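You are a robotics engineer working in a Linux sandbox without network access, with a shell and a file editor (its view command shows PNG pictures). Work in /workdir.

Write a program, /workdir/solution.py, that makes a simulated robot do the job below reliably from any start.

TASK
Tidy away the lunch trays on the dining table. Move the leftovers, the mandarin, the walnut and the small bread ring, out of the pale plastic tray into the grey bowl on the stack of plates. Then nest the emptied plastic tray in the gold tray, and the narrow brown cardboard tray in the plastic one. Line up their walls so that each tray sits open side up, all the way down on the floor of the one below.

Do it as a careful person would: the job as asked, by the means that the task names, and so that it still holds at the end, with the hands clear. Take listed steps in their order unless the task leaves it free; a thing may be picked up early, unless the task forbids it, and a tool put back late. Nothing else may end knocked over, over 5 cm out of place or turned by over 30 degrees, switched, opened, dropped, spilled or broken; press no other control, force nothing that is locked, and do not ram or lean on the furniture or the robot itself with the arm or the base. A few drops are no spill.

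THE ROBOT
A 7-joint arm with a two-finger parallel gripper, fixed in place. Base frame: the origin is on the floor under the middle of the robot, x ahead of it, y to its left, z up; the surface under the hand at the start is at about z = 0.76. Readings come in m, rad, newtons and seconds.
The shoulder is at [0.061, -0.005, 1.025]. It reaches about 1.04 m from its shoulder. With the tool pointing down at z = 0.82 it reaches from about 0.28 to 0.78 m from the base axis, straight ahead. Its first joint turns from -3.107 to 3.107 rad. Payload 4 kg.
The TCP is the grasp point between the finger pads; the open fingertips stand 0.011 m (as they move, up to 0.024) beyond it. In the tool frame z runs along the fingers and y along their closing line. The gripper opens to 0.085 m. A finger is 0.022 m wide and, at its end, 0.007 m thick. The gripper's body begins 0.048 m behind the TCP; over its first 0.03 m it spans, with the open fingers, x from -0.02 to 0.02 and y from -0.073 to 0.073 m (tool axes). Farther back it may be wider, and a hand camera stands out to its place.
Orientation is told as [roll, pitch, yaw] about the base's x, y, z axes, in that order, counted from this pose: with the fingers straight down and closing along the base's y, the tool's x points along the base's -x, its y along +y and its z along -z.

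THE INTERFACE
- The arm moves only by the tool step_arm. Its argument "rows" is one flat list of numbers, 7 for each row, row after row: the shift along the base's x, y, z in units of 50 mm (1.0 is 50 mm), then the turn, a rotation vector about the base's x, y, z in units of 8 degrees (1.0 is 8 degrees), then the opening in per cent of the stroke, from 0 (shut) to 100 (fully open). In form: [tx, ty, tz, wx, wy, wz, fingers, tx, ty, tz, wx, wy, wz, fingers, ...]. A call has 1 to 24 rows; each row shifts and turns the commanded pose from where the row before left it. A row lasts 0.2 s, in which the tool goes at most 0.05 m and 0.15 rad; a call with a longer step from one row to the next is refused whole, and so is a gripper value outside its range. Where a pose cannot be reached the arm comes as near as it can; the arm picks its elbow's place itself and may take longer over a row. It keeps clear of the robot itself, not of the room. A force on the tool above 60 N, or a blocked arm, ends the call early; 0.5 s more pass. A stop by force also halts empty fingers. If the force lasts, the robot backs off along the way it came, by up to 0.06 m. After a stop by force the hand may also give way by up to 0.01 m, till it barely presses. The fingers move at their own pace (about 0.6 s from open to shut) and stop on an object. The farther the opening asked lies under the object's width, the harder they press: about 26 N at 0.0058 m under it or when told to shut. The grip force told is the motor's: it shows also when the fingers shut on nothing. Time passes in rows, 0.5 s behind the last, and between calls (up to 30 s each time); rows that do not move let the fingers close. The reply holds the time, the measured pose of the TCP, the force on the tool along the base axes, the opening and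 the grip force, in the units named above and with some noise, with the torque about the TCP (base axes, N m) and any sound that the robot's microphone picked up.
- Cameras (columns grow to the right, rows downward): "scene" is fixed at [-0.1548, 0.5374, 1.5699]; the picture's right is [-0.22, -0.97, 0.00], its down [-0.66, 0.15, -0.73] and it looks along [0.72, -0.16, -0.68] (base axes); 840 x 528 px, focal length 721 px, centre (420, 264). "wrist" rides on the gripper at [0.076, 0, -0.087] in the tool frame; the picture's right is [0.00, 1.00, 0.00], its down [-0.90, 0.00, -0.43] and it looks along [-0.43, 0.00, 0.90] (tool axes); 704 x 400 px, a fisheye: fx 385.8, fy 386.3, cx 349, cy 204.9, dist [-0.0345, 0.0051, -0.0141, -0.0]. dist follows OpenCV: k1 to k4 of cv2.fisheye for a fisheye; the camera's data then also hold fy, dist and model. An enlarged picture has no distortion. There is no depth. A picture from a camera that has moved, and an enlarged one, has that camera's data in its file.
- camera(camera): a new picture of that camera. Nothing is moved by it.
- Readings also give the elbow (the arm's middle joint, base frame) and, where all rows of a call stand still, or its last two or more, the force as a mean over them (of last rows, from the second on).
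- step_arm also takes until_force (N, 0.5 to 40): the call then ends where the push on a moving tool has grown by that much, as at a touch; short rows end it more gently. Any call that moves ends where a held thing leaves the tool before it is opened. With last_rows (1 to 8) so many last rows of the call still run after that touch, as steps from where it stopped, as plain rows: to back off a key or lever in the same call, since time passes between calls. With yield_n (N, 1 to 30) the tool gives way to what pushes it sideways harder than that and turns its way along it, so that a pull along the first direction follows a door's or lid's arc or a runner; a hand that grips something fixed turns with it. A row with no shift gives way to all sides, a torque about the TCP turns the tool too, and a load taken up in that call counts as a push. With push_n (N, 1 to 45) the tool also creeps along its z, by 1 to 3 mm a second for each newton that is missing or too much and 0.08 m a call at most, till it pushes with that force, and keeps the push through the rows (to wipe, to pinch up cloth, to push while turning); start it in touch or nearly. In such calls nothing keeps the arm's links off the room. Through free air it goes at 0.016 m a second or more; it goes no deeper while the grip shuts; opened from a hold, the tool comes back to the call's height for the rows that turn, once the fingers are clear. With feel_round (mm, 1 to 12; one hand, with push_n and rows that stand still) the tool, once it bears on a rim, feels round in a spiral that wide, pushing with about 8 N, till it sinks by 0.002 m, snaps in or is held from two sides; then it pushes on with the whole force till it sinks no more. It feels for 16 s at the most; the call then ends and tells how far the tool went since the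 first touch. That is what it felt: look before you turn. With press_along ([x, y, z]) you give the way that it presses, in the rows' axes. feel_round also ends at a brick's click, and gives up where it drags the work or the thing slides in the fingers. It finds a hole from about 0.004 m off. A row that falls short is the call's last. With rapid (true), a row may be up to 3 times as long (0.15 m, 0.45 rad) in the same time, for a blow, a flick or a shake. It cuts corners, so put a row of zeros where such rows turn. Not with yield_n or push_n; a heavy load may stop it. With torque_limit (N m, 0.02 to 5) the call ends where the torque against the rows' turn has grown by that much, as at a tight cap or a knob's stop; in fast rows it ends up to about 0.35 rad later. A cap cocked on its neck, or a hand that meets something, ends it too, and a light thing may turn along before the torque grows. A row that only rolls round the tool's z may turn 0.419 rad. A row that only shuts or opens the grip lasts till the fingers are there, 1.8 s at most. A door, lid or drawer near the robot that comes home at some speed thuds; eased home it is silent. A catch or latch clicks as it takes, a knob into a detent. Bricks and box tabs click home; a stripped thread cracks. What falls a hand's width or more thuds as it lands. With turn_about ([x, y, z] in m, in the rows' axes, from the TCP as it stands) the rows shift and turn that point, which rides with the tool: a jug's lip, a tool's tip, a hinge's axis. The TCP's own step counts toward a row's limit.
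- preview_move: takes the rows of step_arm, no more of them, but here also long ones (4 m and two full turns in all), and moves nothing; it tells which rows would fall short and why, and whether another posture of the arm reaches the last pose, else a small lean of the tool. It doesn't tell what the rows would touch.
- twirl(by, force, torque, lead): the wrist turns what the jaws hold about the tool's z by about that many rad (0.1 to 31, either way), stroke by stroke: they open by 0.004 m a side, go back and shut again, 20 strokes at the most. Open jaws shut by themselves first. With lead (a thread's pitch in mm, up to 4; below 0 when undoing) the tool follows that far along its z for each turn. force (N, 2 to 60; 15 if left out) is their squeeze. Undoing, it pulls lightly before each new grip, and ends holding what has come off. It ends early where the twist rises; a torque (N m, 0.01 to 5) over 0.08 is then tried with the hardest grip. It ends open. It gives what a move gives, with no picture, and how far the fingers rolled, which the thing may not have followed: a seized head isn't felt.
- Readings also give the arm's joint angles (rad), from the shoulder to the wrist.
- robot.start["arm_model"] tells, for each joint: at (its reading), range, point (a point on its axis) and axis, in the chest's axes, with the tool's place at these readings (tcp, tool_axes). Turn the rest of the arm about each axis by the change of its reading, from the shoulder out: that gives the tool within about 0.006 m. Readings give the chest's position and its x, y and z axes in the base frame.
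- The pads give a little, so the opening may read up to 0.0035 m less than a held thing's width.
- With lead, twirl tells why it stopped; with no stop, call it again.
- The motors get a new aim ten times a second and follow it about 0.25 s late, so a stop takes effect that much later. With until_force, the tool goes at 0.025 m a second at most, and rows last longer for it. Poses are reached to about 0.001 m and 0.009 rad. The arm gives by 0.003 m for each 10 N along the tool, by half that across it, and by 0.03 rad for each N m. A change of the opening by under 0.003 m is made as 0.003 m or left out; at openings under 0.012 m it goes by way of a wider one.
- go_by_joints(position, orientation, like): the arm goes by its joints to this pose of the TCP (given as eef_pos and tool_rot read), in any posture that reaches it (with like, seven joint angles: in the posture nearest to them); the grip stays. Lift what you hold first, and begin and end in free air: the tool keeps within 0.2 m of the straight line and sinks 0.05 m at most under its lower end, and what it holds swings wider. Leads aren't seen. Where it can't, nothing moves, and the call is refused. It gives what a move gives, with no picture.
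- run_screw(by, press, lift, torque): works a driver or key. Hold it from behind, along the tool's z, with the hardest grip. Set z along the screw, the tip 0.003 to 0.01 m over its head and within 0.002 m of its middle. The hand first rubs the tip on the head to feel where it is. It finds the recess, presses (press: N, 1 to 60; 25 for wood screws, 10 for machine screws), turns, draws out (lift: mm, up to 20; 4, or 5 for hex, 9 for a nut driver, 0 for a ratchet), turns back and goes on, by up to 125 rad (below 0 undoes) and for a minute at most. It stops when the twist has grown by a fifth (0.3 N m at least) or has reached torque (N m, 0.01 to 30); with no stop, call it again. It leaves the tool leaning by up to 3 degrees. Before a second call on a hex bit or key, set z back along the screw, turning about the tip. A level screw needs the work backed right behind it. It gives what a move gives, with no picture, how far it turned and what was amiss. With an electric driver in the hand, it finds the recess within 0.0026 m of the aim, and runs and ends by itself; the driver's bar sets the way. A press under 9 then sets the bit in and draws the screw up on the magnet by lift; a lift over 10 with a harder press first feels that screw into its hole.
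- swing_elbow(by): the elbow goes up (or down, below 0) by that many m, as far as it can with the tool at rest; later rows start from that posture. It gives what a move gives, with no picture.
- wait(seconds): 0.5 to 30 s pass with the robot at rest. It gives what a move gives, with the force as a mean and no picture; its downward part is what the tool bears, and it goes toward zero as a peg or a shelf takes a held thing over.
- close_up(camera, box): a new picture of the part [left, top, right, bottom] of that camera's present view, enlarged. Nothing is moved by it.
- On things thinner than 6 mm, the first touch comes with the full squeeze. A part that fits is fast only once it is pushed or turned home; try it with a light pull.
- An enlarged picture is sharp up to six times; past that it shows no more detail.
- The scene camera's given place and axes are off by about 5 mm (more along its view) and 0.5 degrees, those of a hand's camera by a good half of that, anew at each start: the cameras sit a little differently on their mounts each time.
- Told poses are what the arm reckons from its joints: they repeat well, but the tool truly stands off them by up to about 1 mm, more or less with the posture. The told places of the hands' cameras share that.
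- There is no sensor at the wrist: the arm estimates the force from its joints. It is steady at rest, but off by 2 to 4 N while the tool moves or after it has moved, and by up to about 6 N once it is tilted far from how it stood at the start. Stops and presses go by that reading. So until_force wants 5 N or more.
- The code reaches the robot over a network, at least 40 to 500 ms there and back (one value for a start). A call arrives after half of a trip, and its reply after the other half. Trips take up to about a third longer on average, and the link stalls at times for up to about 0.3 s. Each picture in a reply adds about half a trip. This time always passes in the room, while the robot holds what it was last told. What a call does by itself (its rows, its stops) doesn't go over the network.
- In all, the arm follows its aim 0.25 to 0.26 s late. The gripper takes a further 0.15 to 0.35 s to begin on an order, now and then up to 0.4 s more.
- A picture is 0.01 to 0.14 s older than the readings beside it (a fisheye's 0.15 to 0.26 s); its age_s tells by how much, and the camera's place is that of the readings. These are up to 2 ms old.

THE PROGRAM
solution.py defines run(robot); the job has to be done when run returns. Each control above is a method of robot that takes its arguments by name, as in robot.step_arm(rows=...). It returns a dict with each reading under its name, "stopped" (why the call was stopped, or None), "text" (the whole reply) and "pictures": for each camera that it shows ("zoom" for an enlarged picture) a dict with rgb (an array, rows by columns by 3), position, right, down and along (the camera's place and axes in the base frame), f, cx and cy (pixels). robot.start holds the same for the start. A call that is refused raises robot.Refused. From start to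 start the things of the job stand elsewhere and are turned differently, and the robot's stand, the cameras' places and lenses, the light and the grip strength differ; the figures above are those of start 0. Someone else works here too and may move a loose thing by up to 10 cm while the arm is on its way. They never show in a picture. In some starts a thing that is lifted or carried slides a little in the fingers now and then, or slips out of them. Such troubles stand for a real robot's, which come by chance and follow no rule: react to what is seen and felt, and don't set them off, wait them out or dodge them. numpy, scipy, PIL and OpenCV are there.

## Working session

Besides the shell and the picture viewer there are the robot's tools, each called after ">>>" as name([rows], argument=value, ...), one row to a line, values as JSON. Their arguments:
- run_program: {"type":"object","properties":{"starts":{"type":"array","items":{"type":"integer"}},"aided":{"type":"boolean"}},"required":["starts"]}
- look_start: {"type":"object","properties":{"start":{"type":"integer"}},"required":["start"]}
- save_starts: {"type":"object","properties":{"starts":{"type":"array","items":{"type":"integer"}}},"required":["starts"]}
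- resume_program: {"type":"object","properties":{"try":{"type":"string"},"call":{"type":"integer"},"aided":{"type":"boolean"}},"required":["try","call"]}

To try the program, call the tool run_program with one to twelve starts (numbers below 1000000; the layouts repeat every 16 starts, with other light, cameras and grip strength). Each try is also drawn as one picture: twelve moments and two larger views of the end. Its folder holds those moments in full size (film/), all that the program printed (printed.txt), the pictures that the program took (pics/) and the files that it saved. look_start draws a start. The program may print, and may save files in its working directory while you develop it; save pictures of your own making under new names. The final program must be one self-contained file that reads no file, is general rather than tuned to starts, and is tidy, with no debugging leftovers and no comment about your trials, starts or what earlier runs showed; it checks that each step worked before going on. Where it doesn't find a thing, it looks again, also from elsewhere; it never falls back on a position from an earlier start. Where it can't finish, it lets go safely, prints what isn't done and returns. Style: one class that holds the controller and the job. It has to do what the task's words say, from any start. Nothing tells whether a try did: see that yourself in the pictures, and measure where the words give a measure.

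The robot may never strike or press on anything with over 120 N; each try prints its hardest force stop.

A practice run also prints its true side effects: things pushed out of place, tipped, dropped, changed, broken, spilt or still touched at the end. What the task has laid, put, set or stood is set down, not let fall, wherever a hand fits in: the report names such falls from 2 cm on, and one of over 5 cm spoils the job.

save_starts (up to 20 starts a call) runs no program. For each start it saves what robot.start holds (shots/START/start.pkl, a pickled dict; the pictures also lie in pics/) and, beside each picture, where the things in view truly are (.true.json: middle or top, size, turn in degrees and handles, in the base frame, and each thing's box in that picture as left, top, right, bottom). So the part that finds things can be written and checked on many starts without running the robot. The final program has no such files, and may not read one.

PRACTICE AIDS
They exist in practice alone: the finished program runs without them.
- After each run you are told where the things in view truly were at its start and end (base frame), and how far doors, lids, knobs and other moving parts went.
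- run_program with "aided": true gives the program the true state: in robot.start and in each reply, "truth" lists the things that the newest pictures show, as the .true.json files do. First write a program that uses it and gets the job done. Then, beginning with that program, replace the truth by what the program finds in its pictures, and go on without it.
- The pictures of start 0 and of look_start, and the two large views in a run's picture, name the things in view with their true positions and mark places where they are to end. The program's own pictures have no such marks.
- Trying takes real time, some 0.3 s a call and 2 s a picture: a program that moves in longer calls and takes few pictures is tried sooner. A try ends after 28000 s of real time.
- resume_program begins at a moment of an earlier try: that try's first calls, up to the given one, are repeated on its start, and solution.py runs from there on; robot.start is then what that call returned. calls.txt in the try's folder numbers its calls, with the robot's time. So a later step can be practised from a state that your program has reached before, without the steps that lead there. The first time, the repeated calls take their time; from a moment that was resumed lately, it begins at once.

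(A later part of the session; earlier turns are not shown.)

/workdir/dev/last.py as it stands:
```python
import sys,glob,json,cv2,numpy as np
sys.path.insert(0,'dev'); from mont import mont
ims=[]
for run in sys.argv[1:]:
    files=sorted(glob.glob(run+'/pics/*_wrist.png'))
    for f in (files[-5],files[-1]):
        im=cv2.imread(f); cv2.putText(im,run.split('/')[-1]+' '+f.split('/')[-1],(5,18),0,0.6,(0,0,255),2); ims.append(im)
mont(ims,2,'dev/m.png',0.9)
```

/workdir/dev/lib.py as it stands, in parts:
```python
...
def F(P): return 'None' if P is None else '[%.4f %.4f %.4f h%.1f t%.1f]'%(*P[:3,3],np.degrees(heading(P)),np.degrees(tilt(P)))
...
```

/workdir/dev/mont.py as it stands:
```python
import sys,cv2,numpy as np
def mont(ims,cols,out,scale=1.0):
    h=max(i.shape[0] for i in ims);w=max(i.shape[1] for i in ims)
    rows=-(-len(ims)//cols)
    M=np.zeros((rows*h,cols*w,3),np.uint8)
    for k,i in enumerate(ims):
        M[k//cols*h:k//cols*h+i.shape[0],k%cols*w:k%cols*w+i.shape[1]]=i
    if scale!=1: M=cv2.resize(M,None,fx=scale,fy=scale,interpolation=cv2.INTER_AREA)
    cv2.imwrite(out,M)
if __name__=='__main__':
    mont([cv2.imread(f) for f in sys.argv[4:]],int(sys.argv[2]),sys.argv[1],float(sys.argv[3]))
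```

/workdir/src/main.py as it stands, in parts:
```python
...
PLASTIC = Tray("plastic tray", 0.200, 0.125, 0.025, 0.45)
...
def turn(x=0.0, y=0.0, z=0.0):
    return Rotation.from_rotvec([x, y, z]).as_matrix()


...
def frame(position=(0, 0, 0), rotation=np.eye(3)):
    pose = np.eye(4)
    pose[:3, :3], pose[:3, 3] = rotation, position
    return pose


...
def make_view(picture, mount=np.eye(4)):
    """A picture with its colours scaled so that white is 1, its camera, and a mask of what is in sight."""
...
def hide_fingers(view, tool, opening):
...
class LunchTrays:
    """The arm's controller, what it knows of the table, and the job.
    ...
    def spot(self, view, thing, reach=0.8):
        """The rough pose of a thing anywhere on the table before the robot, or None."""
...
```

View /workdir/dev/m.png

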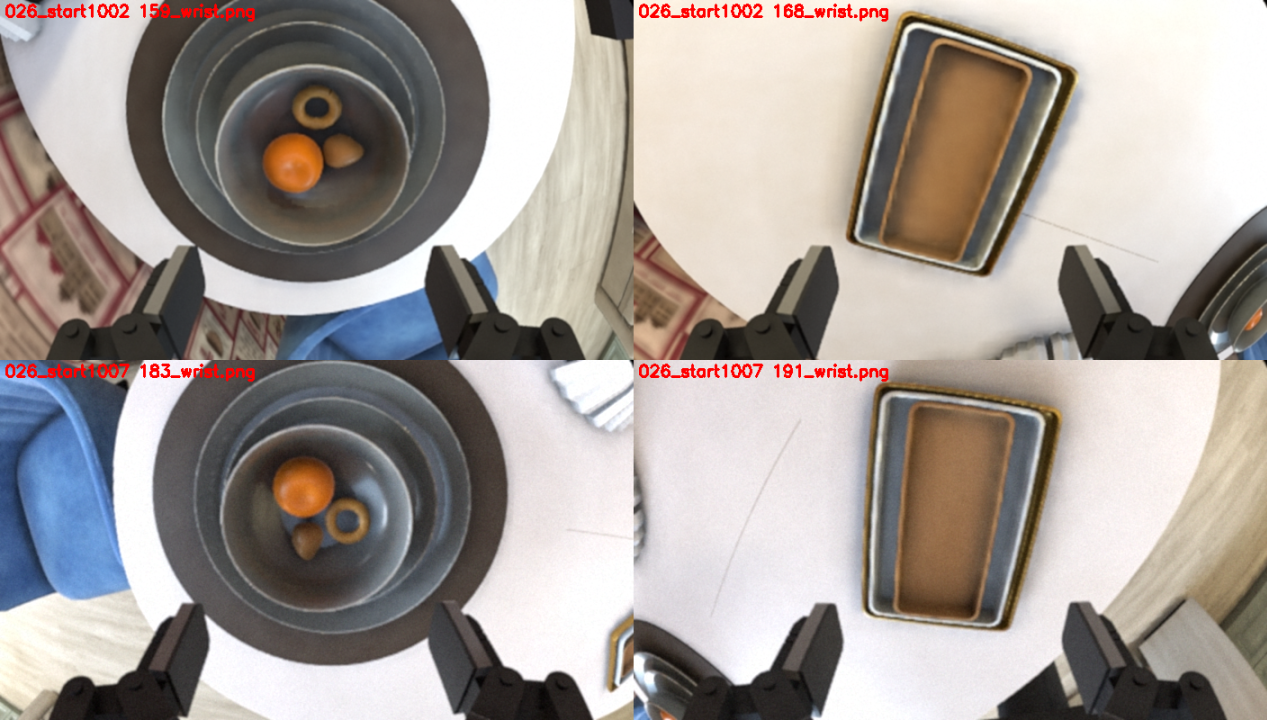

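>>> run_program(starts=[1008,1009,1010,1011,1012,1013,1014,1015], aided=false)

```text
start 1008: the program ran to its end; ended at 227 s after 137 calls; force stops 0; side effects: none; picture: runs/027_start1008/film.png
truly, at the start (base frame, m): mandarin middle [0.58, 0.44, 0.785], turned -135.0 degrees; laid bowl top [0.373, 0.643, 0.778], turned -135.0 degrees; walnut middle [0.633, 0.323, 0.777], turned -135.0 degrees; hard bread ring middle [0.608, 0.382, 0.769], turned -135.0 degrees; fridge egg tray middle [0.608, 0.382, 0.772], turned -135.0 degrees; key tray top [0.747, 0.187, 0.764], turned -55.0 degrees; egg tray middle [0.378, 0.218, 0.771], turned -111.0 degrees; fridge egg tray top [0.608, 0.382, 0.764], turned -135.0 degrees; soup bowl middle [0.373, 0.643, 0.805], turned -135.0 degrees; side plate middle [0.383, 0.639, 0.779], turned -135.0 degrees; dinner plate middle [0.385, 0.639, 0.775], turned -135.0 degrees; round place mat middle [0.381, 0.64, 0.762], turned -135.0 degrees
truly, at the end (base frame, m): mandarin middle [0.384, 0.67, 0.801], turned 18.0 degrees; laid bowl top [0.373, 0.643, 0.778], turned -135.0 degrees; walnut middle [0.346, 0.63, 0.791], turned -129.0 degrees; hard bread ring middle [0.382, 0.614, 0.787], turned -100.0 degrees; fridge egg tray middle [0.751, 0.188, 0.777], turned -145.0 degrees; key tray top [0.747, 0.187, 0.764], turned -55.0 degrees; egg tray middle [0.751, 0.189, 0.779], turned -55.0 degrees; fridge egg tray top [0.751, 0.188, 0.768], turned -145.0 degrees; key tray middle [0.747, 0.187, 0.77], turned -55.0 degrees; pleated napkin middle [0.788, 0.513, 0.829], turned -82.0 degrees; pleated napkin middle [0.742, 0.524, 0.829], turned -127.0 degrees; reed diffuser middle [0.913, 0.502, 0.885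], turned -135.0 degrees; pleated napkin middle [0.829, 0.537, 0.829], turned -37.0 degrees; pleated napkin middle [0.718, 0.566, 0.829], turned -172.0 degrees; napkin stand middle [0.779, 0.574, 0.857], turned -127.0 degrees
The leftovers are in the bowl and the trays are nested.

start 1009: the program ran to its end; ended at 306 s after 168 calls; force stops 0; side effects: none; picture: runs/027_start1009/film.png
truly, at the start (base frame, m): mandarin middle [0.545, 0.405, 0.785], turned -135.0 degrees; laid bowl top [0.337, 0.607, 0.778], turned -135.0 degrees; walnut middle [0.597, 0.288, 0.777], turned -135.0 degrees; hard bread ring middle [0.573, 0.347, 0.769], turned -135.0 degrees; fridge egg tray middle [0.573, 0.347, 0.772], turned -135.0 degrees; key tray top [0.566, 0.023, 0.764], turned -117.0 degrees; egg tray middle [0.423, 0.164, 0.771], turned 30.0 degrees; fridge egg tray top [0.573, 0.347, 0.764], turned -135.0 degrees; soup bowl middle [0.337, 0.607, 0.805], turned -135.0 degrees; side plate middle [0.347, 0.603, 0.779], turned -135.0 degrees; dinner plate middle [0.35, 0.603, 0.775], turned -135.0 degrees; round place mat middle [0.346, 0.605, 0.762], turned -135.0 degrees
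truly, at the end (base frame, m): mandarin middle [0.345, 0.63, 0.799], turned -150.0 degrees; fridge egg tray middle [0.57, 0.023, 0.776], turned 153.0 degrees; key tray top [0.566, 0.023, 0.764], turned -117.0 degrees; egg tray middle [0.571, 0.023, 0.779], turned 63.0 degrees; fridge egg tray top [0.57, 0.023, 0.768], turned 153.0 degrees; key tray middle [0.566, 0.023, 0.77], turned -117.0 degrees
The leftovers are in the bowl and the trays are nested.

start 1010: the program ran to its end; ended at 275 s after 138 calls; force stops 0; side effects: none; picture: runs/027_start1010/film.png
truly, at the start (base frame, m): mandarin middle [0.474, 0.476, 0.785], turned -135.0 degrees; laid bowl top [0.266, 0.678, 0.778], turned -135.0 degrees; walnut middle [0.527, 0.359, 0.777], turned -135.0 degrees; hard bread ring middle [0.502, 0.417, 0.769], turned -135.0 degrees; fridge egg tray middle [0.502, 0.417, 0.772], turned -135.0 degrees; key tray top [0.666, 0.269, 0.764], turned -141.0 degrees; egg tray middle [0.278, 0.251, 0.771], turned 65.0 degrees; fridge egg tray top [0.502, 0.417, 0.764], turned -135.0 degrees; key tray middle [0.666, 0.269, 0.77], turned -141.0 degrees
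truly, at the end (base frame, m): mandarin middle [0.274, 0.707, 0.801], turned 21.0 degrees; laid bowl top [0.266, 0.678, 0.778], turned -135.0 degrees; walnut middle [0.241, 0.662, 0.791], turned -121.0 degrees; hard bread ring middle [0.281, 0.653, 0.787], turned 148.0 degrees; fridge egg tray middle [0.672, 0.269, 0.777], turned 129.0 degrees; key tray top [0.666, 0.269, 0.764], turned -141.0 degrees; egg tray middle [0.671, 0.27, 0.779], turned 38.0 degrees; fridge egg tray top [0.672, 0.269, 0.768], turned 129.0 degrees; key tray middle [0.666, 0.269, 0.77], turned -141.0 degrees; pleated napkin middle [0.682, 0.549, 0.829], turned -82.0 degrees; pleated napkin middle [0.635, 0.56, 0.829], turned -127.0 degrees; reed diffuser middle [0.806, 0.537, 0.885], turned -135.0 degrees; pleated napkin middle [0.723, 0.572, 0.829], turned -37.0 degrees; pleated napkin middle [0.612, 0.601, 0.829], turned -172.0 degrees; napkin stand middle [0.673, 0.61, 0.857], turned -127.0 degrees; pleated napkin middle [0.734, 0.618, 0.829], turned 8.0 degrees
The leftovers are in the bowl and the trays are nested.

start 1011: the program ran to its end; ended at 287 s after 139 calls; force stops 0; side effects: none; picture: runs/027_start1011/film.png
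truly, at the start (base frame, m): mandarin middle [0.509, 0.44, 0.785], turned -135.0 degrees; laid bowl top [0.302, 0.643, 0.778], turned -135.0 degrees; walnut middle [0.562, 0.323, 0.777], turned -135.0 degrees; hard bread ring middle [0.537, 0.382, 0.769], turned -135.0 degrees; fridge egg tray middle [0.537, 0.382, 0.772], turned -135.0 degrees; key tray top [0.589, 0.098, 0.764], turned 44.0 degrees; egg tray middle [0.39, 0.239, 0.771], turned 3.0 degrees; fridge egg tray top [0.537, 0.382, 0.764], turned -135.0 degrees; key tray middle [0.589, 0.098, 0.77], turned 44.0 degrees
truly, at the end (base frame, m): mandarin middle [0.308, 0.666, 0.799], turned -146.0 degrees; laid bowl top [0.302, 0.643, 0.778], turned -135.0 degrees; walnut middle [0.272, 0.627, 0.791], turned -125.0 degrees; hard bread ring middle [0.316, 0.611, 0.788], turned -96.0 degrees; fridge egg tray middle [0.592, 0.1, 0.777], turned 134.0 degrees; key tray top [0.589, 0.099, 0.764], turned 44.0 degrees; egg tray middle [0.591, 0.1, 0.779], turned 44.0 degrees; fridge egg tray top [0.592, 0.1, 0.768], turned 134.0 degrees; key tray middle [0.589, 0.099, 0.77], turned 44.0 degrees; pleated napkin middle [0.717, 0.513, 0.829], turned -82.0 degrees; pleated napkin middle [0.671, 0.524, 0.829], turned -127.0 degrees
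The leftovers are in the bowl and the trays are nested.

start 1012: the program ran to its end; ended at 245 s after 142 calls; force stops 0; side effects: none; picture: runs/027_start1012/film.png
truly, at the start (base frame, m): mandarin middle [0.509, 0.44, 0.785], turned -135.0 degrees; laid bowl top [0.302, 0.643, 0.778], turned -135.0 degrees; walnut middle [0.562, 0.323, 0.777], turned -135.0 degrees; hard bread ring middle [0.537, 0.382, 0.769], turned -135.0 degrees; fridge egg tray middle [0.537, 0.382, 0.772], turned -135.0 degrees; key tray top [0.501, 0.063, 0.764], turned -153.0 degrees; egg tray middle [0.386, 0.276, 0.771], turned -16.0 degrees; fridge egg tray top [0.537, 0.382, 0.764], turned -135.0 degrees
truly, at the end (base frame, m): mandarin middle [0.308, 0.664, 0.799], turned 21.0 degrees; laid bowl top [0.302, 0.643, 0.778], turned -135.0 degrees; walnut middle [0.271, 0.634, 0.792], turned -128.0 degrees; hard bread ring middle [0.317, 0.609, 0.789], turned -98.0 degrees; fridge egg tray middle [0.503, 0.067, 0.776], turned 118.0 degrees; key tray top [0.501, 0.063, 0.764], turned -153.0 degrees; egg tray middle [0.503, 0.067, 0.779], turned 28.0 degrees; fridge egg tray top [0.503, 0.067, 0.768], turned 118.0 degrees; key tray middle [0.501, 0.063, 0.77], turned -153.0 degrees
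The leftovers are in the bowl and the trays are nested.

start 1013: the program ran to its end; ended at 238 s after 141 calls; force stops 0; side effects: none; picture: runs/027_start1013/film.png
truly, at the start (base frame, m): mandarin middle [0.509, 0.44, 0.785], turned -135.0 degrees; laid bowl top [0.302, 0.643, 0.778], turned -135.0 degrees; walnut middle [0.562, 0.323, 0.777], turned -135.0 degrees; hard bread ring middle [0.537, 0.382, 0.769], turned -135.0 degrees; fridge egg tray middle [0.537, 0.382, 0.772], turned -135.0 degrees; key tray top [0.721, 0.218, 0.764], turned -51.0 degrees; egg tray middle [0.303, 0.257, 0.771], turned -64.0 degrees; fridge egg tray top [0.537, 0.382, 0.764], turned -135.0 degrees; soup bowl middle [0.302, 0.643, 0.805], turned -135.0 degrees; side plate middle [0.312, 0.639, 0.779], turned -135.0 degrees; dinner plate middle [0.315, 0.639, 0.775], turned -135.0 degrees; round place mat middle [0.31, 0.64, 0.762], turned -135.0 degrees
truly, at the end (base frame, m): mandarin middle [0.312, 0.665, 0.799], turned 24.0 degrees; laid bowl top [0.302, 0.643, 0.778], turned -135.0 degrees; walnut middle [0.273, 0.628, 0.791], turned -125.0 degrees; hard bread ring middle [0.316, 0.611, 0.788], turned -97.0 degrees; fridge egg tray middle [0.725, 0.219, 0.777], turned -140.0 degrees; key tray top [0.721, 0.218, 0.764], turned -51.0 degrees; egg tray middle [0.725, 0.22, 0.779], turned -50.0 degrees; fridge egg tray top [0.725, 0.219, 0.768], turned -140.0 degrees; key tray middle [0.721, 0.218, 0.77], turned -51.0 degrees; pleated napkin middle [0.717, 0.513, 0.829], turned -82.0 degrees; reed diffuser middle [0.842, 0.502, 0.885], turned -135.0 degrees; pleated napkin middle [0.671, 0.524, 0.829], turned -127.0 degrees; pleated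 napkin middle [0.758, 0.537, 0.829], turned -37.0 degrees; pleated napkin middle [0.647, 0.566, 0.829], turned -172.0 degrees; napkin stand middle [0.709, 0.574, 0.857], turned -127.0 degrees; pleated napkin middle [0.77, 0.583, 0.829], turned 8.0 degrees
The leftovers are in the bowl and the trays are nested.

start 1014: the program ran to its end; ended at 252 s after 138 calls; force stops 0; side effects: none; picture: runs/027_start1014/film.png
truly, at the start (base frame, m): mandarin middle [0.621, -0.099, 0.785], turned 180.0 degrees; laid bowl top [0.618, 0.191, 0.778], turned 180.0 degrees; walnut middle [0.576, -0.219, 0.777], turned 180.0 degrees; hard bread ring middle [0.6, -0.16, 0.769], turned 180.0 degrees; fridge egg tray middle [0.6, -0.16, 0.772], turned 180.0 degrees; key tray top [0.432, -0.41, 0.764], turned -114.0 degrees; egg tray middle [0.307, -0.084, 0.771], turned 74.0 degrees; fridge egg tray top [0.6, -0.16, 0.764], turned 180.0 degrees; key tray middle [0.432, -0.41, 0.77], turned -114.0 degrees
truly, at the end (base frame, m): mandarin middle [0.64, 0.2, 0.799], turned 170.0 degrees; laid bowl top [0.618, 0.191, 0.778], turned 180.0 degrees; walnut middle [0.589, 0.207, 0.791], turned 172.0 degrees; hard bread ring middle [0.602, 0.16, 0.788], turned -146.0 degrees; fridge egg tray middle [0.433, -0.414, 0.777], turned 157.0 degrees; key tray top [0.431, -0.41, 0.764], turned -114.0 degrees; egg tray middle [0.433, -0.413, 0.779], turned 66.0 degrees; fridge egg tray top [0.433, -0.414, 0.768], turned 157.0 degrees; key tray middle [0.431, -0.41, 0.77], turned -114.0 degrees
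The leftovers are in the bowl and the trays are nested.

start 1015: the program ran to its end; ended at 342 s after 176 calls; force stops 0; side effects: none; picture: runs/027_start1015/film.png
truly, at the start (base frame, m): mandarin middle [0.509, 0.44, 0.785], turned -135.0 degrees; laid bowl top [0.302, 0.643, 0.778], turned -135.0 degrees; walnut middle [0.562, 0.323, 0.777], turned -135.0 degrees; hard bread ring middle [0.537, 0.382, 0.769], turned -135.0 degrees; fridge egg tray middle [0.537, 0.382, 0.772], turned -135.0 degrees; key tray top [0.471, 0.096, 0.764], turned -40.0 degrees; egg tray middle [0.339, 0.24, 0.771], turned -135.0 degrees; fridge egg tray top [0.537, 0.382, 0.764], turned -135.0 degrees; key tray middle [0.471, 0.096, 0.77], turned -40.0 degrees
truly, at the end (base frame, m): mandarin middle [0.311, 0.665, 0.799], turned 24.0 degrees; laid bowl top [0.302, 0.643, 0.778], turned -135.0 degrees; walnut middle [0.275, 0.626, 0.791], turned -123.0 degrees; hard bread ring middle [0.316, 0.613, 0.788], turned -104.0 degrees; fridge egg tray middle [0.477, 0.095, 0.777], turned -130.0 degrees; key tray top [0.471, 0.096, 0.764], turned -40.0 degrees; egg tray middle [0.476, 0.096, 0.779], turned 140.0 degrees; fridge egg tray top [0.477, 0.095, 0.768], turned -130.0 degrees; key tray middle [0.471, 0.096, 0.77], turned -40.0 degrees
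Starting this step again: the plastic tray slipped out of the fingers.
Starting this step again: the plastic tray slipped out of the fingers.
Starting this step again: the cardboard tray slipped out of the fingers.
The leftovers are in the bowl and the trays are nested.
```

```bash
cd /workdir && python3 dev/last.py runs/027_start1009 runs/027_start1015; cat runs/027_start1009/printed.txt; awk '{printf "%s:%s:%s ", $1,$2,substr($4,1,4)}' runs/027_start1009/calls.txt | fold -w 200; echo; ls runs/027_start1009/pics | grep png | tr '\n' ' '
```

```text
The leftovers are in the bowl and the trays are nested.
1:0.1:came 2:6.7:go_b 3:9.5:step 4:9.6:came 5:14.2:step 6:14.3:came 7:15.1:step 8:16.5:swin 9:20.5:step 10:20.6:came 11:22.0:swin 12:26.2:step 13:26.3:came 14:26.4:came 15:30.2:step 16:33.1:step 17:33
.2:came 18:36.8:swin 19:40.3:step 20:40.4:came 21:43.3:swin 22:48.8:step 23:48.9:came 24:50.8:came 25:58.8:step 26:60.5:step 27:60.6:came 28:67.6:step 29:67.7:came 30:70.8:step 31:73.9:step 32:74.0:ca
me 33:79.9:step 34:80.0:came 35:86.9:step 36:87.0:came 37:88.8:came 38:92.7:step 39:94.2:swin 40:96.8:step 41:96.9:came 42:103.1:step 43:103.2:came 44:106.6:step 45:107.5:step 46:107.6:came 47:109.1:s
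tep 48:111.7:step 49:112.7:step 50:116.3:step 51:120.9:step 52:121.0:came 53:122.7:step 54:125.9:step 55:126.9:step 56:129.2:step 57:130.1:step 58:131.5:step 59:131.6:came 60:132.6:step 61:132.6:came 
62:136.3:step 63:136.4:came 64:139.8:step 65:140.8:step 66:140.9:came 67:142.6:step 68:145.0:step 69:146.2:step 70:149.9:step 71:155.3:step 72:156.5:step 73:156.6:came 74:158.0:step 75:161.2:step 76:1
62.4:step 77:164.8:step 78:165.6:step 79:167.1:step 80:167.2:came 81:168.1:step 82:168.2:came 83:171.7:step 84:171.8:came 85:177.2:step 86:178.2:step 87:178.3:came 88:179.8:step 89:182.4:step 90:183.6
:step 91:187.5:step 92:192.3:step 93:192.4:came 94:193.8:step 95:197.0:step 96:198.2:step 97:200.4:step 98:201.4:step 99:202.8:swin 100:204.2:step 101:204.3:came 102:209.7:step 103:209.8:came 104:211.
5:swin 105:214.5:step 106:214.7:came 107:218.3:step 108:218.3:came 109:219.4:step 110:222.0:step 111:223.2:step 112:225.2:step 113:225.2:came 114:229.9:step 115:230.0:came 116:232.3:step 117:236.1:ste
p 118:236.2:came 119:239.1:step 120:240.7:step 121:241.9:step 122:243.2:swin 123:244.7:step 124:244.8:came 125:246.4:step 126:246.5:came 127:248.5:step 128:248.6:came 129:252.0:step 130:252.1:came 131
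:257.7:step 132:257.8:came 133:258.8:step 134:261.4:step 135:262.7:step 136:264.7:step 137:264.8:came 138:267.8:step 139:267.9:came 140:269.6:step 141:271.6:step 142:273.2:step 143:275.2:step 144:277.
6:step 145:277.6:came 146:279.6:step 147:281.2:step 148:282.4:step 149:283.5:swin 150:284.5:step 151:284.6:came 152:286.2:step 153:286.2:came 154:292.2:step 155:292.3:came 156:293.7:swin 157:294.5:ste
p 158:294.6:came 159:295.5:step 160:295.5:came 161:301.1:step 162:301.2:came 163:302.7:step 164:302.8:came 165:304.4:step 166:304.5:came 167:306.1:step 168:306.2:came 
000_scene.png 000_wrist.png 001_scene.png 005_wrist.png 008_wrist.png 013_wrist.png 017_wrist.png 018_scene.png 022_wrist.png 026_wrist.png 030_wrist.png 031_scene.png 035_wrist.png 038_wrist.png 042_wrist.png 045_wrist.png 048_wrist.png 049_scene.png 054_wrist.png 057_wrist.png 060_wrist.png 068_wrist.png 077_wrist.png 079_wrist.png 082_wrist.png 085_wrist.png 094_wrist.png 102_wrist.png 104_wrist.png 106_wrist.png 110_wrist.png 117_wrist.png 126_wrist.png 129_wrist.png 132_wrist.png 134_wrist.png 140_wrist.png 142_wrist.png 146_wrist.png 152_wrist.png 154_wrist.png 156_wrist.png 159_wrist.png 161_wrist.png 167_wrist.png 169_wrist.png 176_wrist.png 182_wrist.png 184_wrist.png 187_wrist.png 190_wrist.png 192_wrist.png 194_wrist.png 196_wrist.png 198_wrist.png 200_wrist.png 
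```

View /workdir/dev/m.png

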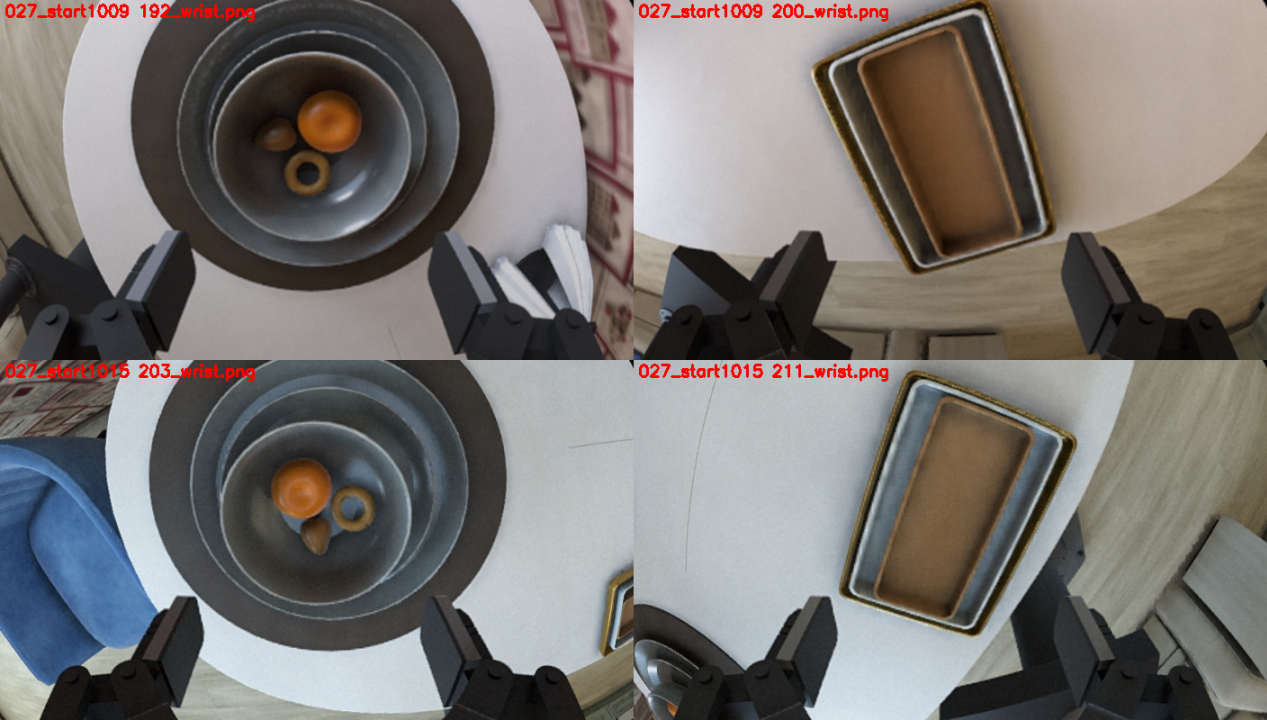

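View /workdir/runs/027_start1009/film.png

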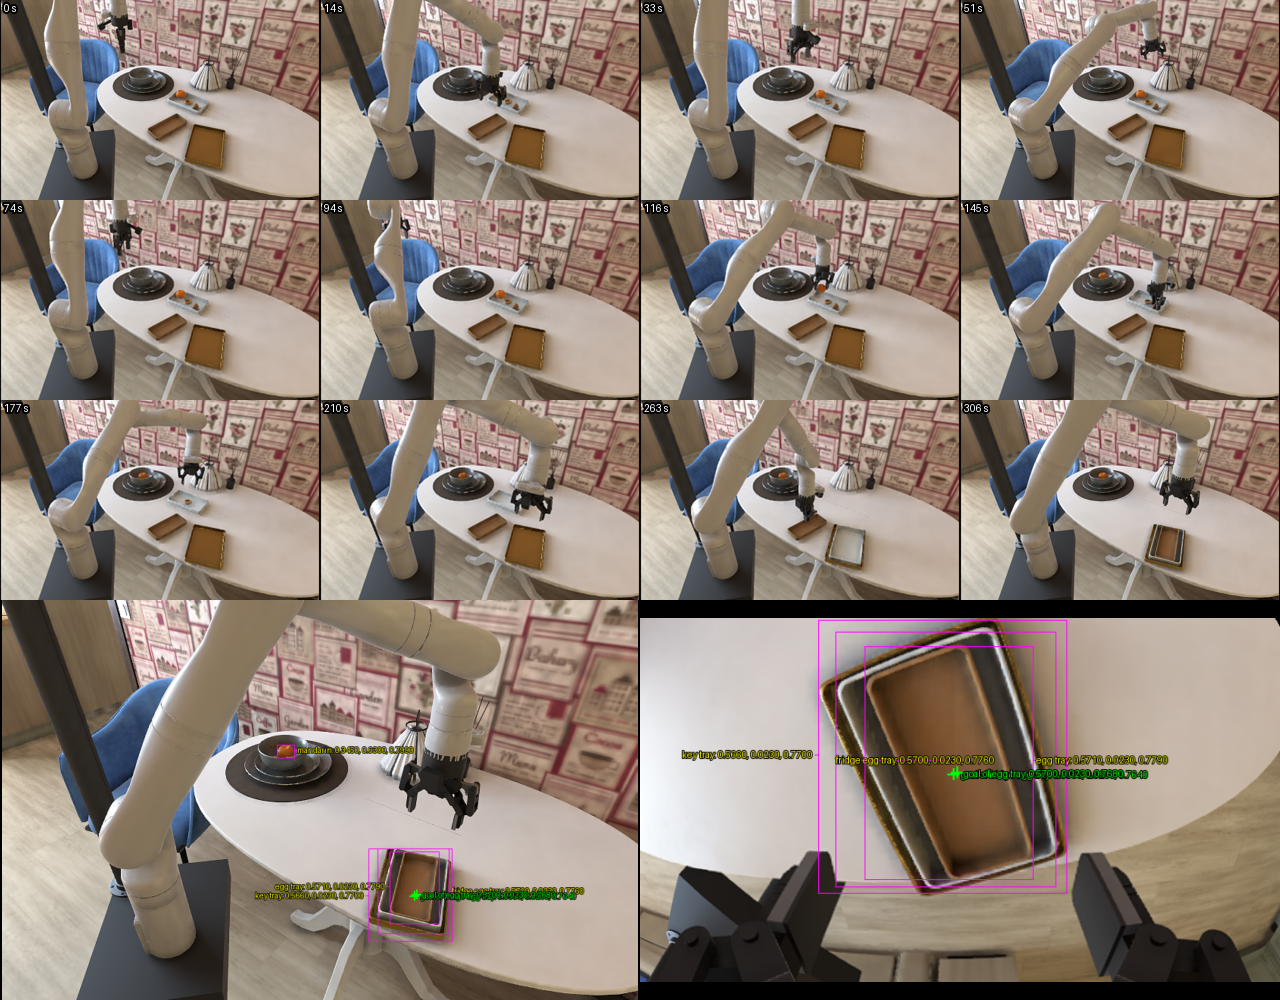

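```bash
cd /workdir && python3 - <<'EOF'
import sys,glob,cv2
sys.path.insert(0,'dev'); from mont import mont
ims=[]
for n in '001_scene 005_wrist 008_wrist 013_wrist 017_wrist 018_scene 022_wrist 026_wrist 030_wrist 035_wrist 038_wrist 042_wrist 045_wrist 048_wrist 054_wrist'.split():
    im=cv2.imread(f'runs/027_start1009/pics/{n}.png'); im=cv2.resize(im,(704,400)); cv2.putText(im,n,(5,24),0,0.9,(0,0,255),2); ims.append(im)
mont(ims,3,'dev/m.png',0.65)
EOF
cat runs/027_start1009/pics/005_wrist.json; cat dev/lib.py | head -60
```

```text
{"position": [0.3397, 0.2353, 1.0396], "right": [0.5727, 0.8197, 0.0012], "down": [0.7401, -0.5178, 0.4293], "along": [0.3525, -0.245, -0.9032], "f": 385.8, "cx": 349.0, "cy": 204.9, "fy": 386.3, "dist": [-0.0345, 0.0051, -0.0141, -0.0], "model": "fisheye", "age_s": 0.236}import sys,pickle,json,time
sys.path.insert(0,'dev')
from mont import mont
exec(open('src/main.py').read())
def tilt(P): return np.arccos(min(1,abs(P[2,2])))
def F(P): return 'None' if P is None else '[%.4f %.4f %.4f h%.1f t%.1f]'%(*P[:3,3],np.degrees(heading(P)),np.degrees(tilt(P)))
np.set_printoptions(precision=2,suppress=True,linewidth=200)
TN={GOLD:'key tray',PLASTIC:'fridge egg tray',CARDBOARD:'egg tray',MANDARIN:'mandarin',WALNUT:'walnut',RING:'hard bread ring'}
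def tpose(truth,t):
    if t is BOWL:
        o=[o for o in truth if o['name'] in('laid bowl','soup bowl')]
        return frame((*o[0].get('top',o[0].get('centre'))[:2],BOWL.rim_z)) if o else None
    o=[o for o in truth if o['name']==TN[t] and 'centre' in o]
    if not o:
        o=[o for o in truth if o['name']==TN[t]]
        if not o: return None
        o=dict(o[0]); o['centre']=[*o['top'][:2],o['top'][2]-0.004+t.height/2]
    else: o=o[0]
    yaw=np.radians(o['yaw'])+(np.pi/2 if t is PLASTIC else 0)
    return frame([*o['centre'][:2],o['centre'][2]+(t.height/2 if t in TRAYS else 0)],turn(z=yaw))
def err(P,T):
    if P is None: return 'None'
    if T is None: return 'no truth'
    d=(P[:3,3]-T[:3,3])*1e3
    return '(%5.1f %5.1f %5.1f |%5.1f t%.1f)'%(*d,np.degrees(wrap(2*(heading(P)-heading(T)))/2),np.degrees(tilt(P)))
def toolof(st): return frame(st['eef_pos'],Rotation.from_euler('xyz',st['tool_rot']).as_matrix()@TOLD_ZERO)
def wview(st,rep,mount=np.eye(4)): return hide_fingers(make_view(rep['pictures']['wrist'],mount),toolof(st),st['finger_gap'])
RUNS=['runs/004_start0']+[f'runs/006_start{s}' for s in (5,6,8,12,14,1)]
def overlay(v,t,P,name='',reach=0.002,scale=2):
    im=np.ascontiguousarray((np.clip(v.rgb*0.8,0,1)*255*(0.5+0.5*v.seen[...,None])).astype(np.uint8)[...,::-1]); im=cv2.resize(im,None,fx=scale,fy=scale,interpolation=cv2.INTER_CUBIC)
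    s=sight_edges(v,t,P,reach); m=edge_misses(s,v.pose,P)
    for p,mi,w in zip(project(v,carried(P,s.points)),m,s.weight):
        cv2.circle(im,tuple(int(round((x+0.5)*scale-0.5)) for x in p),2,(0,200,0) if abs(mi)<0.0008 and w>0.2 else (0,0,255) if w>0.2 else (255,0,0),-1)
    cv2.putText(im,name,(5,28),0,0.9,(0,0,255),2)
    return im
def per_edge(v,t,P,reach=0.003):
    s=sight_edges(v,t,P,reach); m=edge_misses(s,v.pose,P)*1e3; out=[]
    half=np.array([t.length,t.width,0])/2
    keys=np.round(np.c_[s.normals[:,:2],(np.abs(s.normals)@half-(s.points*s.normals).sum(1))*1e3,s.points[:,2]*1e3],1)
    eye=np.linalg.inv(P)[:3]@v.pose[:,3]
    for k in np.unique(keys,axis=0):
        i=(keys==k).all(1); g=i&(s.weight>0.2); n=np.array([*k[:2],0])
        slope=((s.points[i][0]-eye)@n)/(eye[2]-s.points[i][0,2])
        out.append((k,i.sum(),g.sum(),np.median(m[g]) if g.any() else np.nan,np.std(m[g]) if g.any() else np.nan,slope))
    return out
MOUNTS=pickle.load(open('dev/mounts.pkl','rb'))
def logs(runs=RUNS[1:]):
    for run in runs:
        for i,(name,st,rep) in enumerate(pickle.load(open(run+'/log.pkl','rb'))):
            if 'wrist' in rep['pictures']: yield run,i,name,st,rep

BYNAME={t.name:t for t in (*TRAYS,*LEFTOVERS,BOWL,PLATES)}
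_C={}
def look(run,i):
    if run not in _C: _C.clear(); _C[run]=pickle.load(open(run+'/log.pkl','rb'))
    _,st,rep=_C[run][i]
    return wview(st,rep,st['mount']),st,{BYNAME[k]:v for k,v in st['places'].items()}
```

View /workdir/dev/m.png

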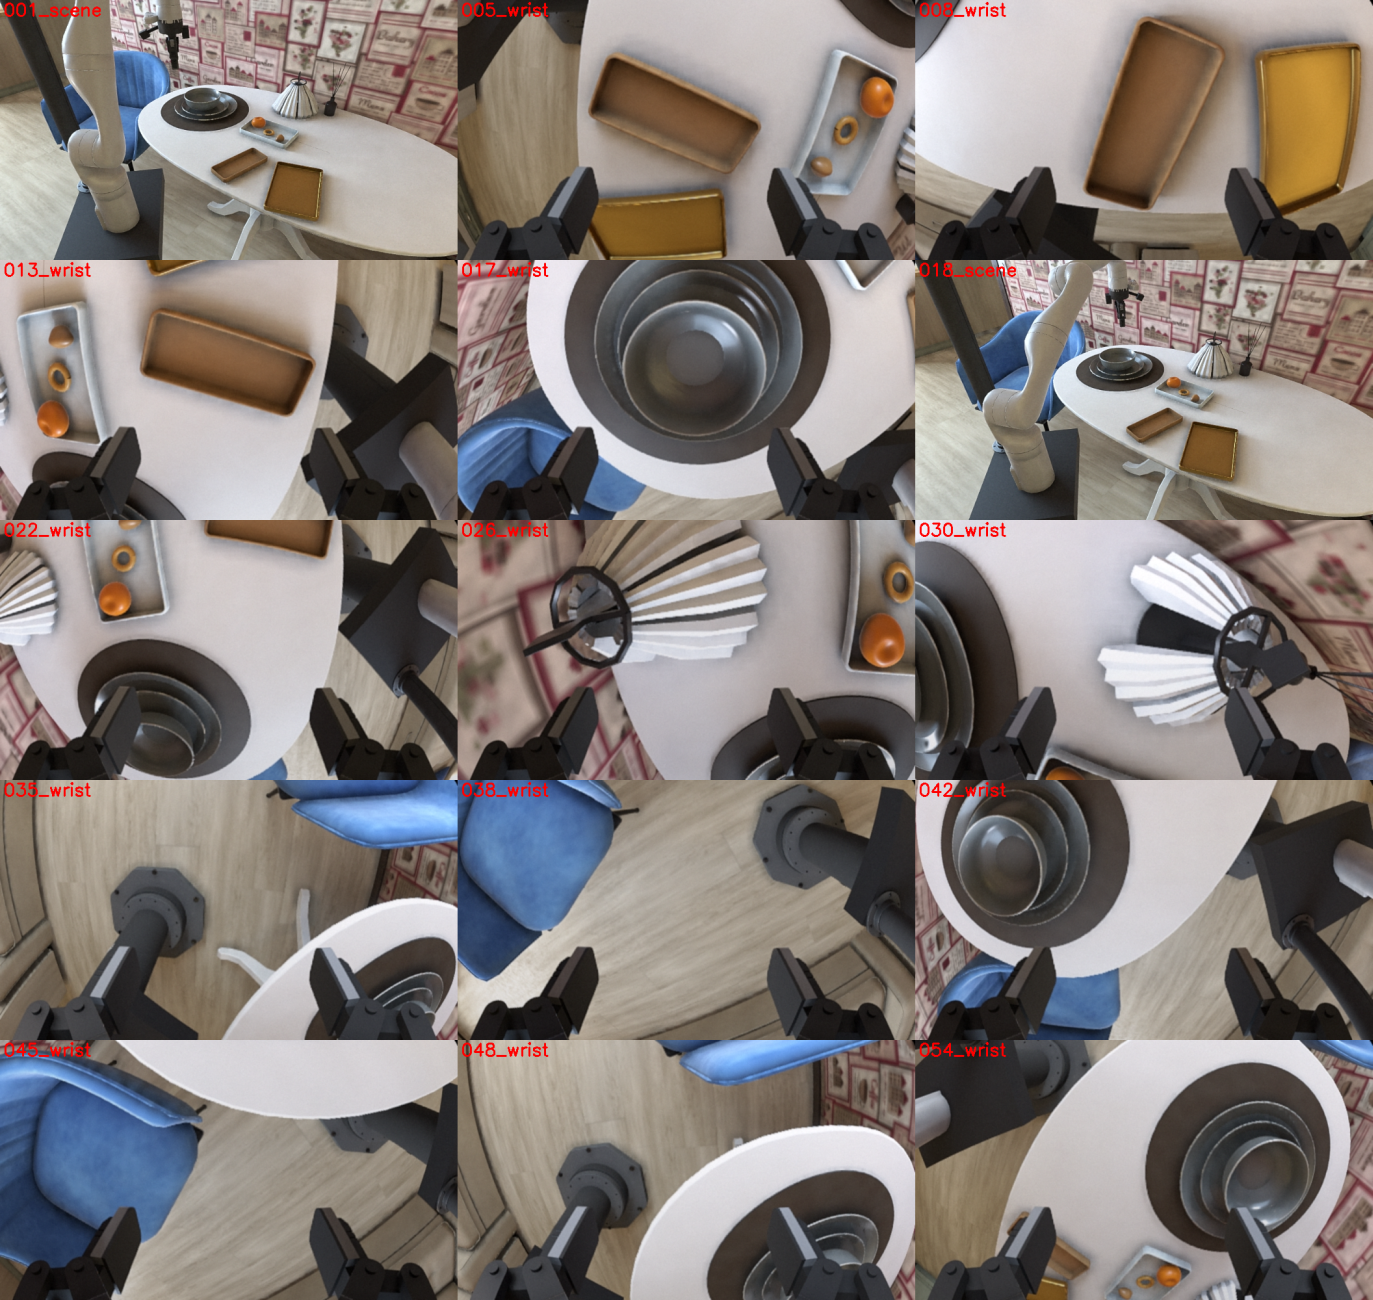

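```bash
cd /workdir && cat >> dev/lib.py <<'EOF'

def picfile(path):
    d=json.load(open(path.replace('.png','.json'))); d['rgb']=cv2.imread(path)[...,::-1]; return d
def tool_of_pic(d):
    cam=frame(d['position'],Rotation.from_matrix(np.array([d['right'],d['down'],d['along']]).T).as_matrix())
    mount=frame((0.076,0,-0.087),Rotation.from_matrix(np.array([[0,1,0],[-0.903,0,-0.429],[-0.429,0,0.903]]).T).as_matrix())
    return cam@np.linalg.inv(mount)
def fview(path):
    d=picfile(path); v=make_view(d)
    return hide_fingers(v,tool_of_pic(d),0.085) if 'wrist' in path else v
EOF
cat > dev/t_spot.py <<'EOF'
exec(open('dev/lib.py').read())
import glob
SPOT_SCORE=0.0
last=[0]
_m=match
import builtins
def match(top,layers,outline,size,angles=(0.0,),allowed=True):
    steps = np.arange(-round(size / top.cell), round(size / top.cell) + 1) * top.cell
    x, y = np.meshgrid(steps, steps)
    best, pose = -9, None
    for angle in angles:
        out = outline(x * np.cos(angle) + y * np.sin(angle), y * np.cos(angle) - x * np.sin(angle))
        score = 0
        for values, weight, (low, high) in layers:
            band = ((out >= low) & (out <= high)).astype(np.float32)
            score = score + cv2.filter2D((values * top.seen).astype(np.float32), -1, weight * band / band.sum(), borderType=cv2.BORDER_CONSTANT)
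        score = np.where(allowed, score, -1.0)
        peak = np.unravel_index(score.argmax(), score.shape)
        if score[peak] > best: best, pose = score[peak], frame(top.points[peak], turn(z=angle))
    last[0]=best
    return pose
if __name__=='__main__':
  for f in sorted(glob.glob('runs/027_start1009/pics/0[0-6]*.png')):
    v=fview(f); P=LunchTrays.spot(None,v,PLASTIC)
    print(f[-14:],F(P),'%.2f'%last[0], tool_of_pic(picfile(f))[:3,3] if 'wrist' in f else '')
EOF
python3 dev/t_spot.py; ls shots | wc -l; ls shots | tr '\n' ' '; ls shots/0 shots/0/pics 2>/dev/null; nproc
```

```text
/000_scene.png [0.7370 0.6640 0.7850 h69.0 t0.0] 0.55 
/000_wrist.png [0.5630 0.3490 0.7850 h-45.0 t0.0] 0.58 [0.25 0.39 1.09]
/001_scene.png [0.7370 0.6640 0.7850 h69.0 t0.0] 0.54 
/005_wrist.png [0.5690 0.3520 0.7850 h-45.0 t0.0] 0.41 [0.4  0.19 0.95]
/008_wrist.png [0.3590 0.2920 0.7850 h-60.0 t0.0] 0.39 [0.43 0.19 0.9 ]
/013_wrist.png [0.5750 0.3460 0.7850 h-45.0 t0.0] 0.54 [0.44 0.15 0.95]
/017_wrist.png [0.2840 0.2800 0.7850 h-51.0 t0.0] 0.43 [0.36 0.61 1.01]
/018_scene.png [0.7370 0.6640 0.7850 h69.0 t0.0] 0.55 
/022_wrist.png [0.6950 0.5620 0.7850 h45.0 t0.0] 0.53 [0.41 0.29 1.07]
/026_wrist.png [0.6710 0.5230 0.7850 h63.0 t0.0] 0.48 [0.67 0.51 0.94]
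/030_wrist.png [0.6830 0.5020 0.7850 h51.0 t0.0] 0.39 [0.65 0.55 0.95]
/031_scene.png [-0.0910 0.5200 0.7850 h75.0 t0.0] 0.55 
/035_wrist.png [-0.2350 0.3730 0.7850 h-45.0 t0.0] 0.48 [-0.11  0.54  0.96]
/038_wrist.png [-0.0880 0.6880 0.7850 h-24.0 t0.0] 0.51 [-0.07  0.53  0.96]
/042_wrist.png [0.0170 0.6370 0.7850 h-30.0 t0.0] 0.47 [0.25 0.41 1.07]
/045_wrist.png [0.0140 0.7750 0.7850 h63.0 t0.0] 0.55 [0.04 0.64 0.95]
/048_wrist.png [-0.1750 0.4990 0.7850 h-45.0 t0.0] 0.50 [0.   0.66 0.95]
/049_scene.png [0.7370 0.6640 0.7850 h69.0 t0.0] 0.55 
/054_wrist.png [0.5660 0.3490 0.7850 h-45.0 t0.0] 0.47 [0.19 0.43 1.07]
/057_wrist.png [0.5690 0.3490 0.7850 h-45.0 t0.0] 0.70 [0.55 0.37 0.95]
/060_wrist.png [0.6800 0.4210 0.7850 h15.0 t0.0] 0.39 [0.55 0.4  0.85]
/068_wrist.png [0.1400 0.6430 0.7850 h48.0 t0.0] 0.37 [0.35 0.63 0.89]
16
0 1 10 11 12 13 14 15 2 3 4 5 6 7 8 9 shots/0:
pics
start.pkl

shots/0/pics:
000_scene.json
000_scene.png
000_scene.true.json
000_wrist.json
000_wrist.png
000_wrist.true.json
2
```

>>> save_starts(starts=[200,201,202,203,204,205,206,207,208,209,210,211,212,213,214,215,216,217,218,219])

```text
shots/200: start.pkl, pics/000_scene.true.json, pics/000_wrist.true.json
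shots/201: start.pkl, pics/000_scene.true.json, pics/000_wrist.true.json
shots/202: start.pkl, pics/000_scene.true.json, pics/000_wrist.true.json
shots/203: start.pkl, pics/000_scene.true.json, pics/000_wrist.true.json
shots/204: start.pkl, pics/000_scene.true.json, pics/000_wrist.true.json
shots/205: start.pkl, pics/000_scene.true.json, pics/000_wrist.true.json
shots/206: start.pkl, pics/000_scene.true.json, pics/000_wrist.true.json
shots/207: start.pkl, pics/000_scene.true.json, pics/000_wrist.true.json
shots/208: start.pkl, pics/000_scene.true.json, pics/000_wrist.true.json
shots/209: start.pkl, pics/000_scene.true.json, pics/000_wrist.true.json
shots/210: start.pkl, pics/000_scene.true.json, pics/000_wrist.true.json
shots/211: start.pkl, pics/000_scene.true.json, pics/000_wrist.true.json
shots/212: start.pkl, pics/000_scene.true.json, pics/000_wrist.true.json
shots/213: start.pkl, pics/000_scene.true.json, pics/000_wrist.true.json
shots/214: start.pkl, pics/000_scene.true.json, pics/000_wrist.true.json
shots/215: start.pkl, pics/000_scene.true.json, pics/000_wrist.true.json
shots/216: start.pkl, pics/000_scene.true.json, pics/000_wrist.true.json
shots/217: start.pkl, pics/000_scene.true.json, pics/000_wrist.true.json
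shots/218: start.pkl, pics/000_scene.true.json, pics/000_wrist.true.json
shots/219: start.pkl, pics/000_scene.true.json, pics/000_wrist.true.json
```

>>> save_starts(starts=[220,221,222,223,224,225,226,227,228,229,230,231,232,233,234,235,236,237,238,239])

```text
shots/220: start.pkl, pics/000_scene.true.json, pics/000_wrist.true.json
shots/221: start.pkl, pics/000_scene.true.json, pics/000_wrist.true.json
shots/222: start.pkl, pics/000_scene.true.json, pics/000_wrist.true.json
shots/223: start.pkl, pics/000_scene.true.json, pics/000_wrist.true.json
shots/224: start.pkl, pics/000_scene.true.json, pics/000_wrist.true.json
shots/225: start.pkl, pics/000_scene.true.json, pics/000_wrist.true.json
shots/226: start.pkl, pics/000_scene.true.json, pics/000_wrist.true.json
shots/227: start.pkl, pics/000_scene.true.json, pics/000_wrist.true.json
shots/228: start.pkl, pics/000_scene.true.json, pics/000_wrist.true.json
shots/229: start.pkl, pics/000_scene.true.json, pics/000_wrist.true.json
shots/230: start.pkl, pics/000_scene.true.json, pics/000_wrist.true.json
shots/231: start.pkl, pics/000_scene.true.json, pics/000_wrist.true.json
shots/232: start.pkl, pics/000_scene.true.json, pics/000_wrist.true.json
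shots/233: start.pkl, pics/000_scene.true.json, pics/000_wrist.true.json
shots/234: start.pkl, pics/000_scene.true.json, pics/000_wrist.true.json
shots/235: start.pkl, pics/000_scene.true.json, pics/000_wrist.true.json
shots/236: start.pkl, pics/000_scene.true.json, pics/000_wrist.true.json
shots/237: start.pkl, pics/000_scene.true.json, pics/000_wrist.true.json
shots/238: start.pkl, pics/000_scene.true.json, pics/000_wrist.true.json
shots/239: start.pkl, pics/000_scene.true.json, pics/000_wrist.true.json
```

>>> save_starts(starts=[240,241,242,243,244,245,246,247,248,249,250,251,252,253,254,255,256,257,258,1009])

```text
shots/240: start.pkl, pics/000_scene.true.json, pics/000_wrist.true.json
shots/241: start.pkl, pics/000_scene.true.json, pics/000_wrist.true.json
shots/242: start.pkl, pics/000_scene.true.json, pics/000_wrist.true.json
shots/243: start.pkl, pics/000_scene.true.json, pics/000_wrist.true.json
shots/244: start.pkl, pics/000_scene.true.json, pics/000_wrist.true.json
shots/245: start.pkl, pics/000_scene.true.json, pics/000_wrist.true.json
shots/246: start.pkl, pics/000_scene.true.json, pics/000_wrist.true.json
shots/247: start.pkl, pics/000_scene.true.json, pics/000_wrist.true.json
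shots/248: start.pkl, pics/000_scene.true.json, pics/000_wrist.true.json
shots/249: start.pkl, pics/000_scene.true.json, pics/000_wrist.true.json
shots/250: start.pkl, pics/000_scene.true.json, pics/000_wrist.true.json
shots/251: start.pkl, pics/000_scene.true.json, pics/000_wrist.true.json
shots/252: start.pkl, pics/000_scene.true.json, pics/000_wrist.true.json
shots/253: start.pkl, pics/000_scene.true.json, pics/000_wrist.true.json
shots/254: start.pkl, pics/000_scene.true.json, pics/000_wrist.true.json
shots/255: start.pkl, pics/000_scene.true.json, pics/000_wrist.true.json
shots/256: start.pkl, pics/000_scene.true.json, pics/000_wrist.true.json
shots/257: start.pkl, pics/000_scene.true.json, pics/000_wrist.true.json
shots/258: start.pkl, pics/000_scene.true.json, pics/000_wrist.true.json
shots/1009: start.pkl, pics/000_scene.true.json, pics/000_wrist.true.json
```

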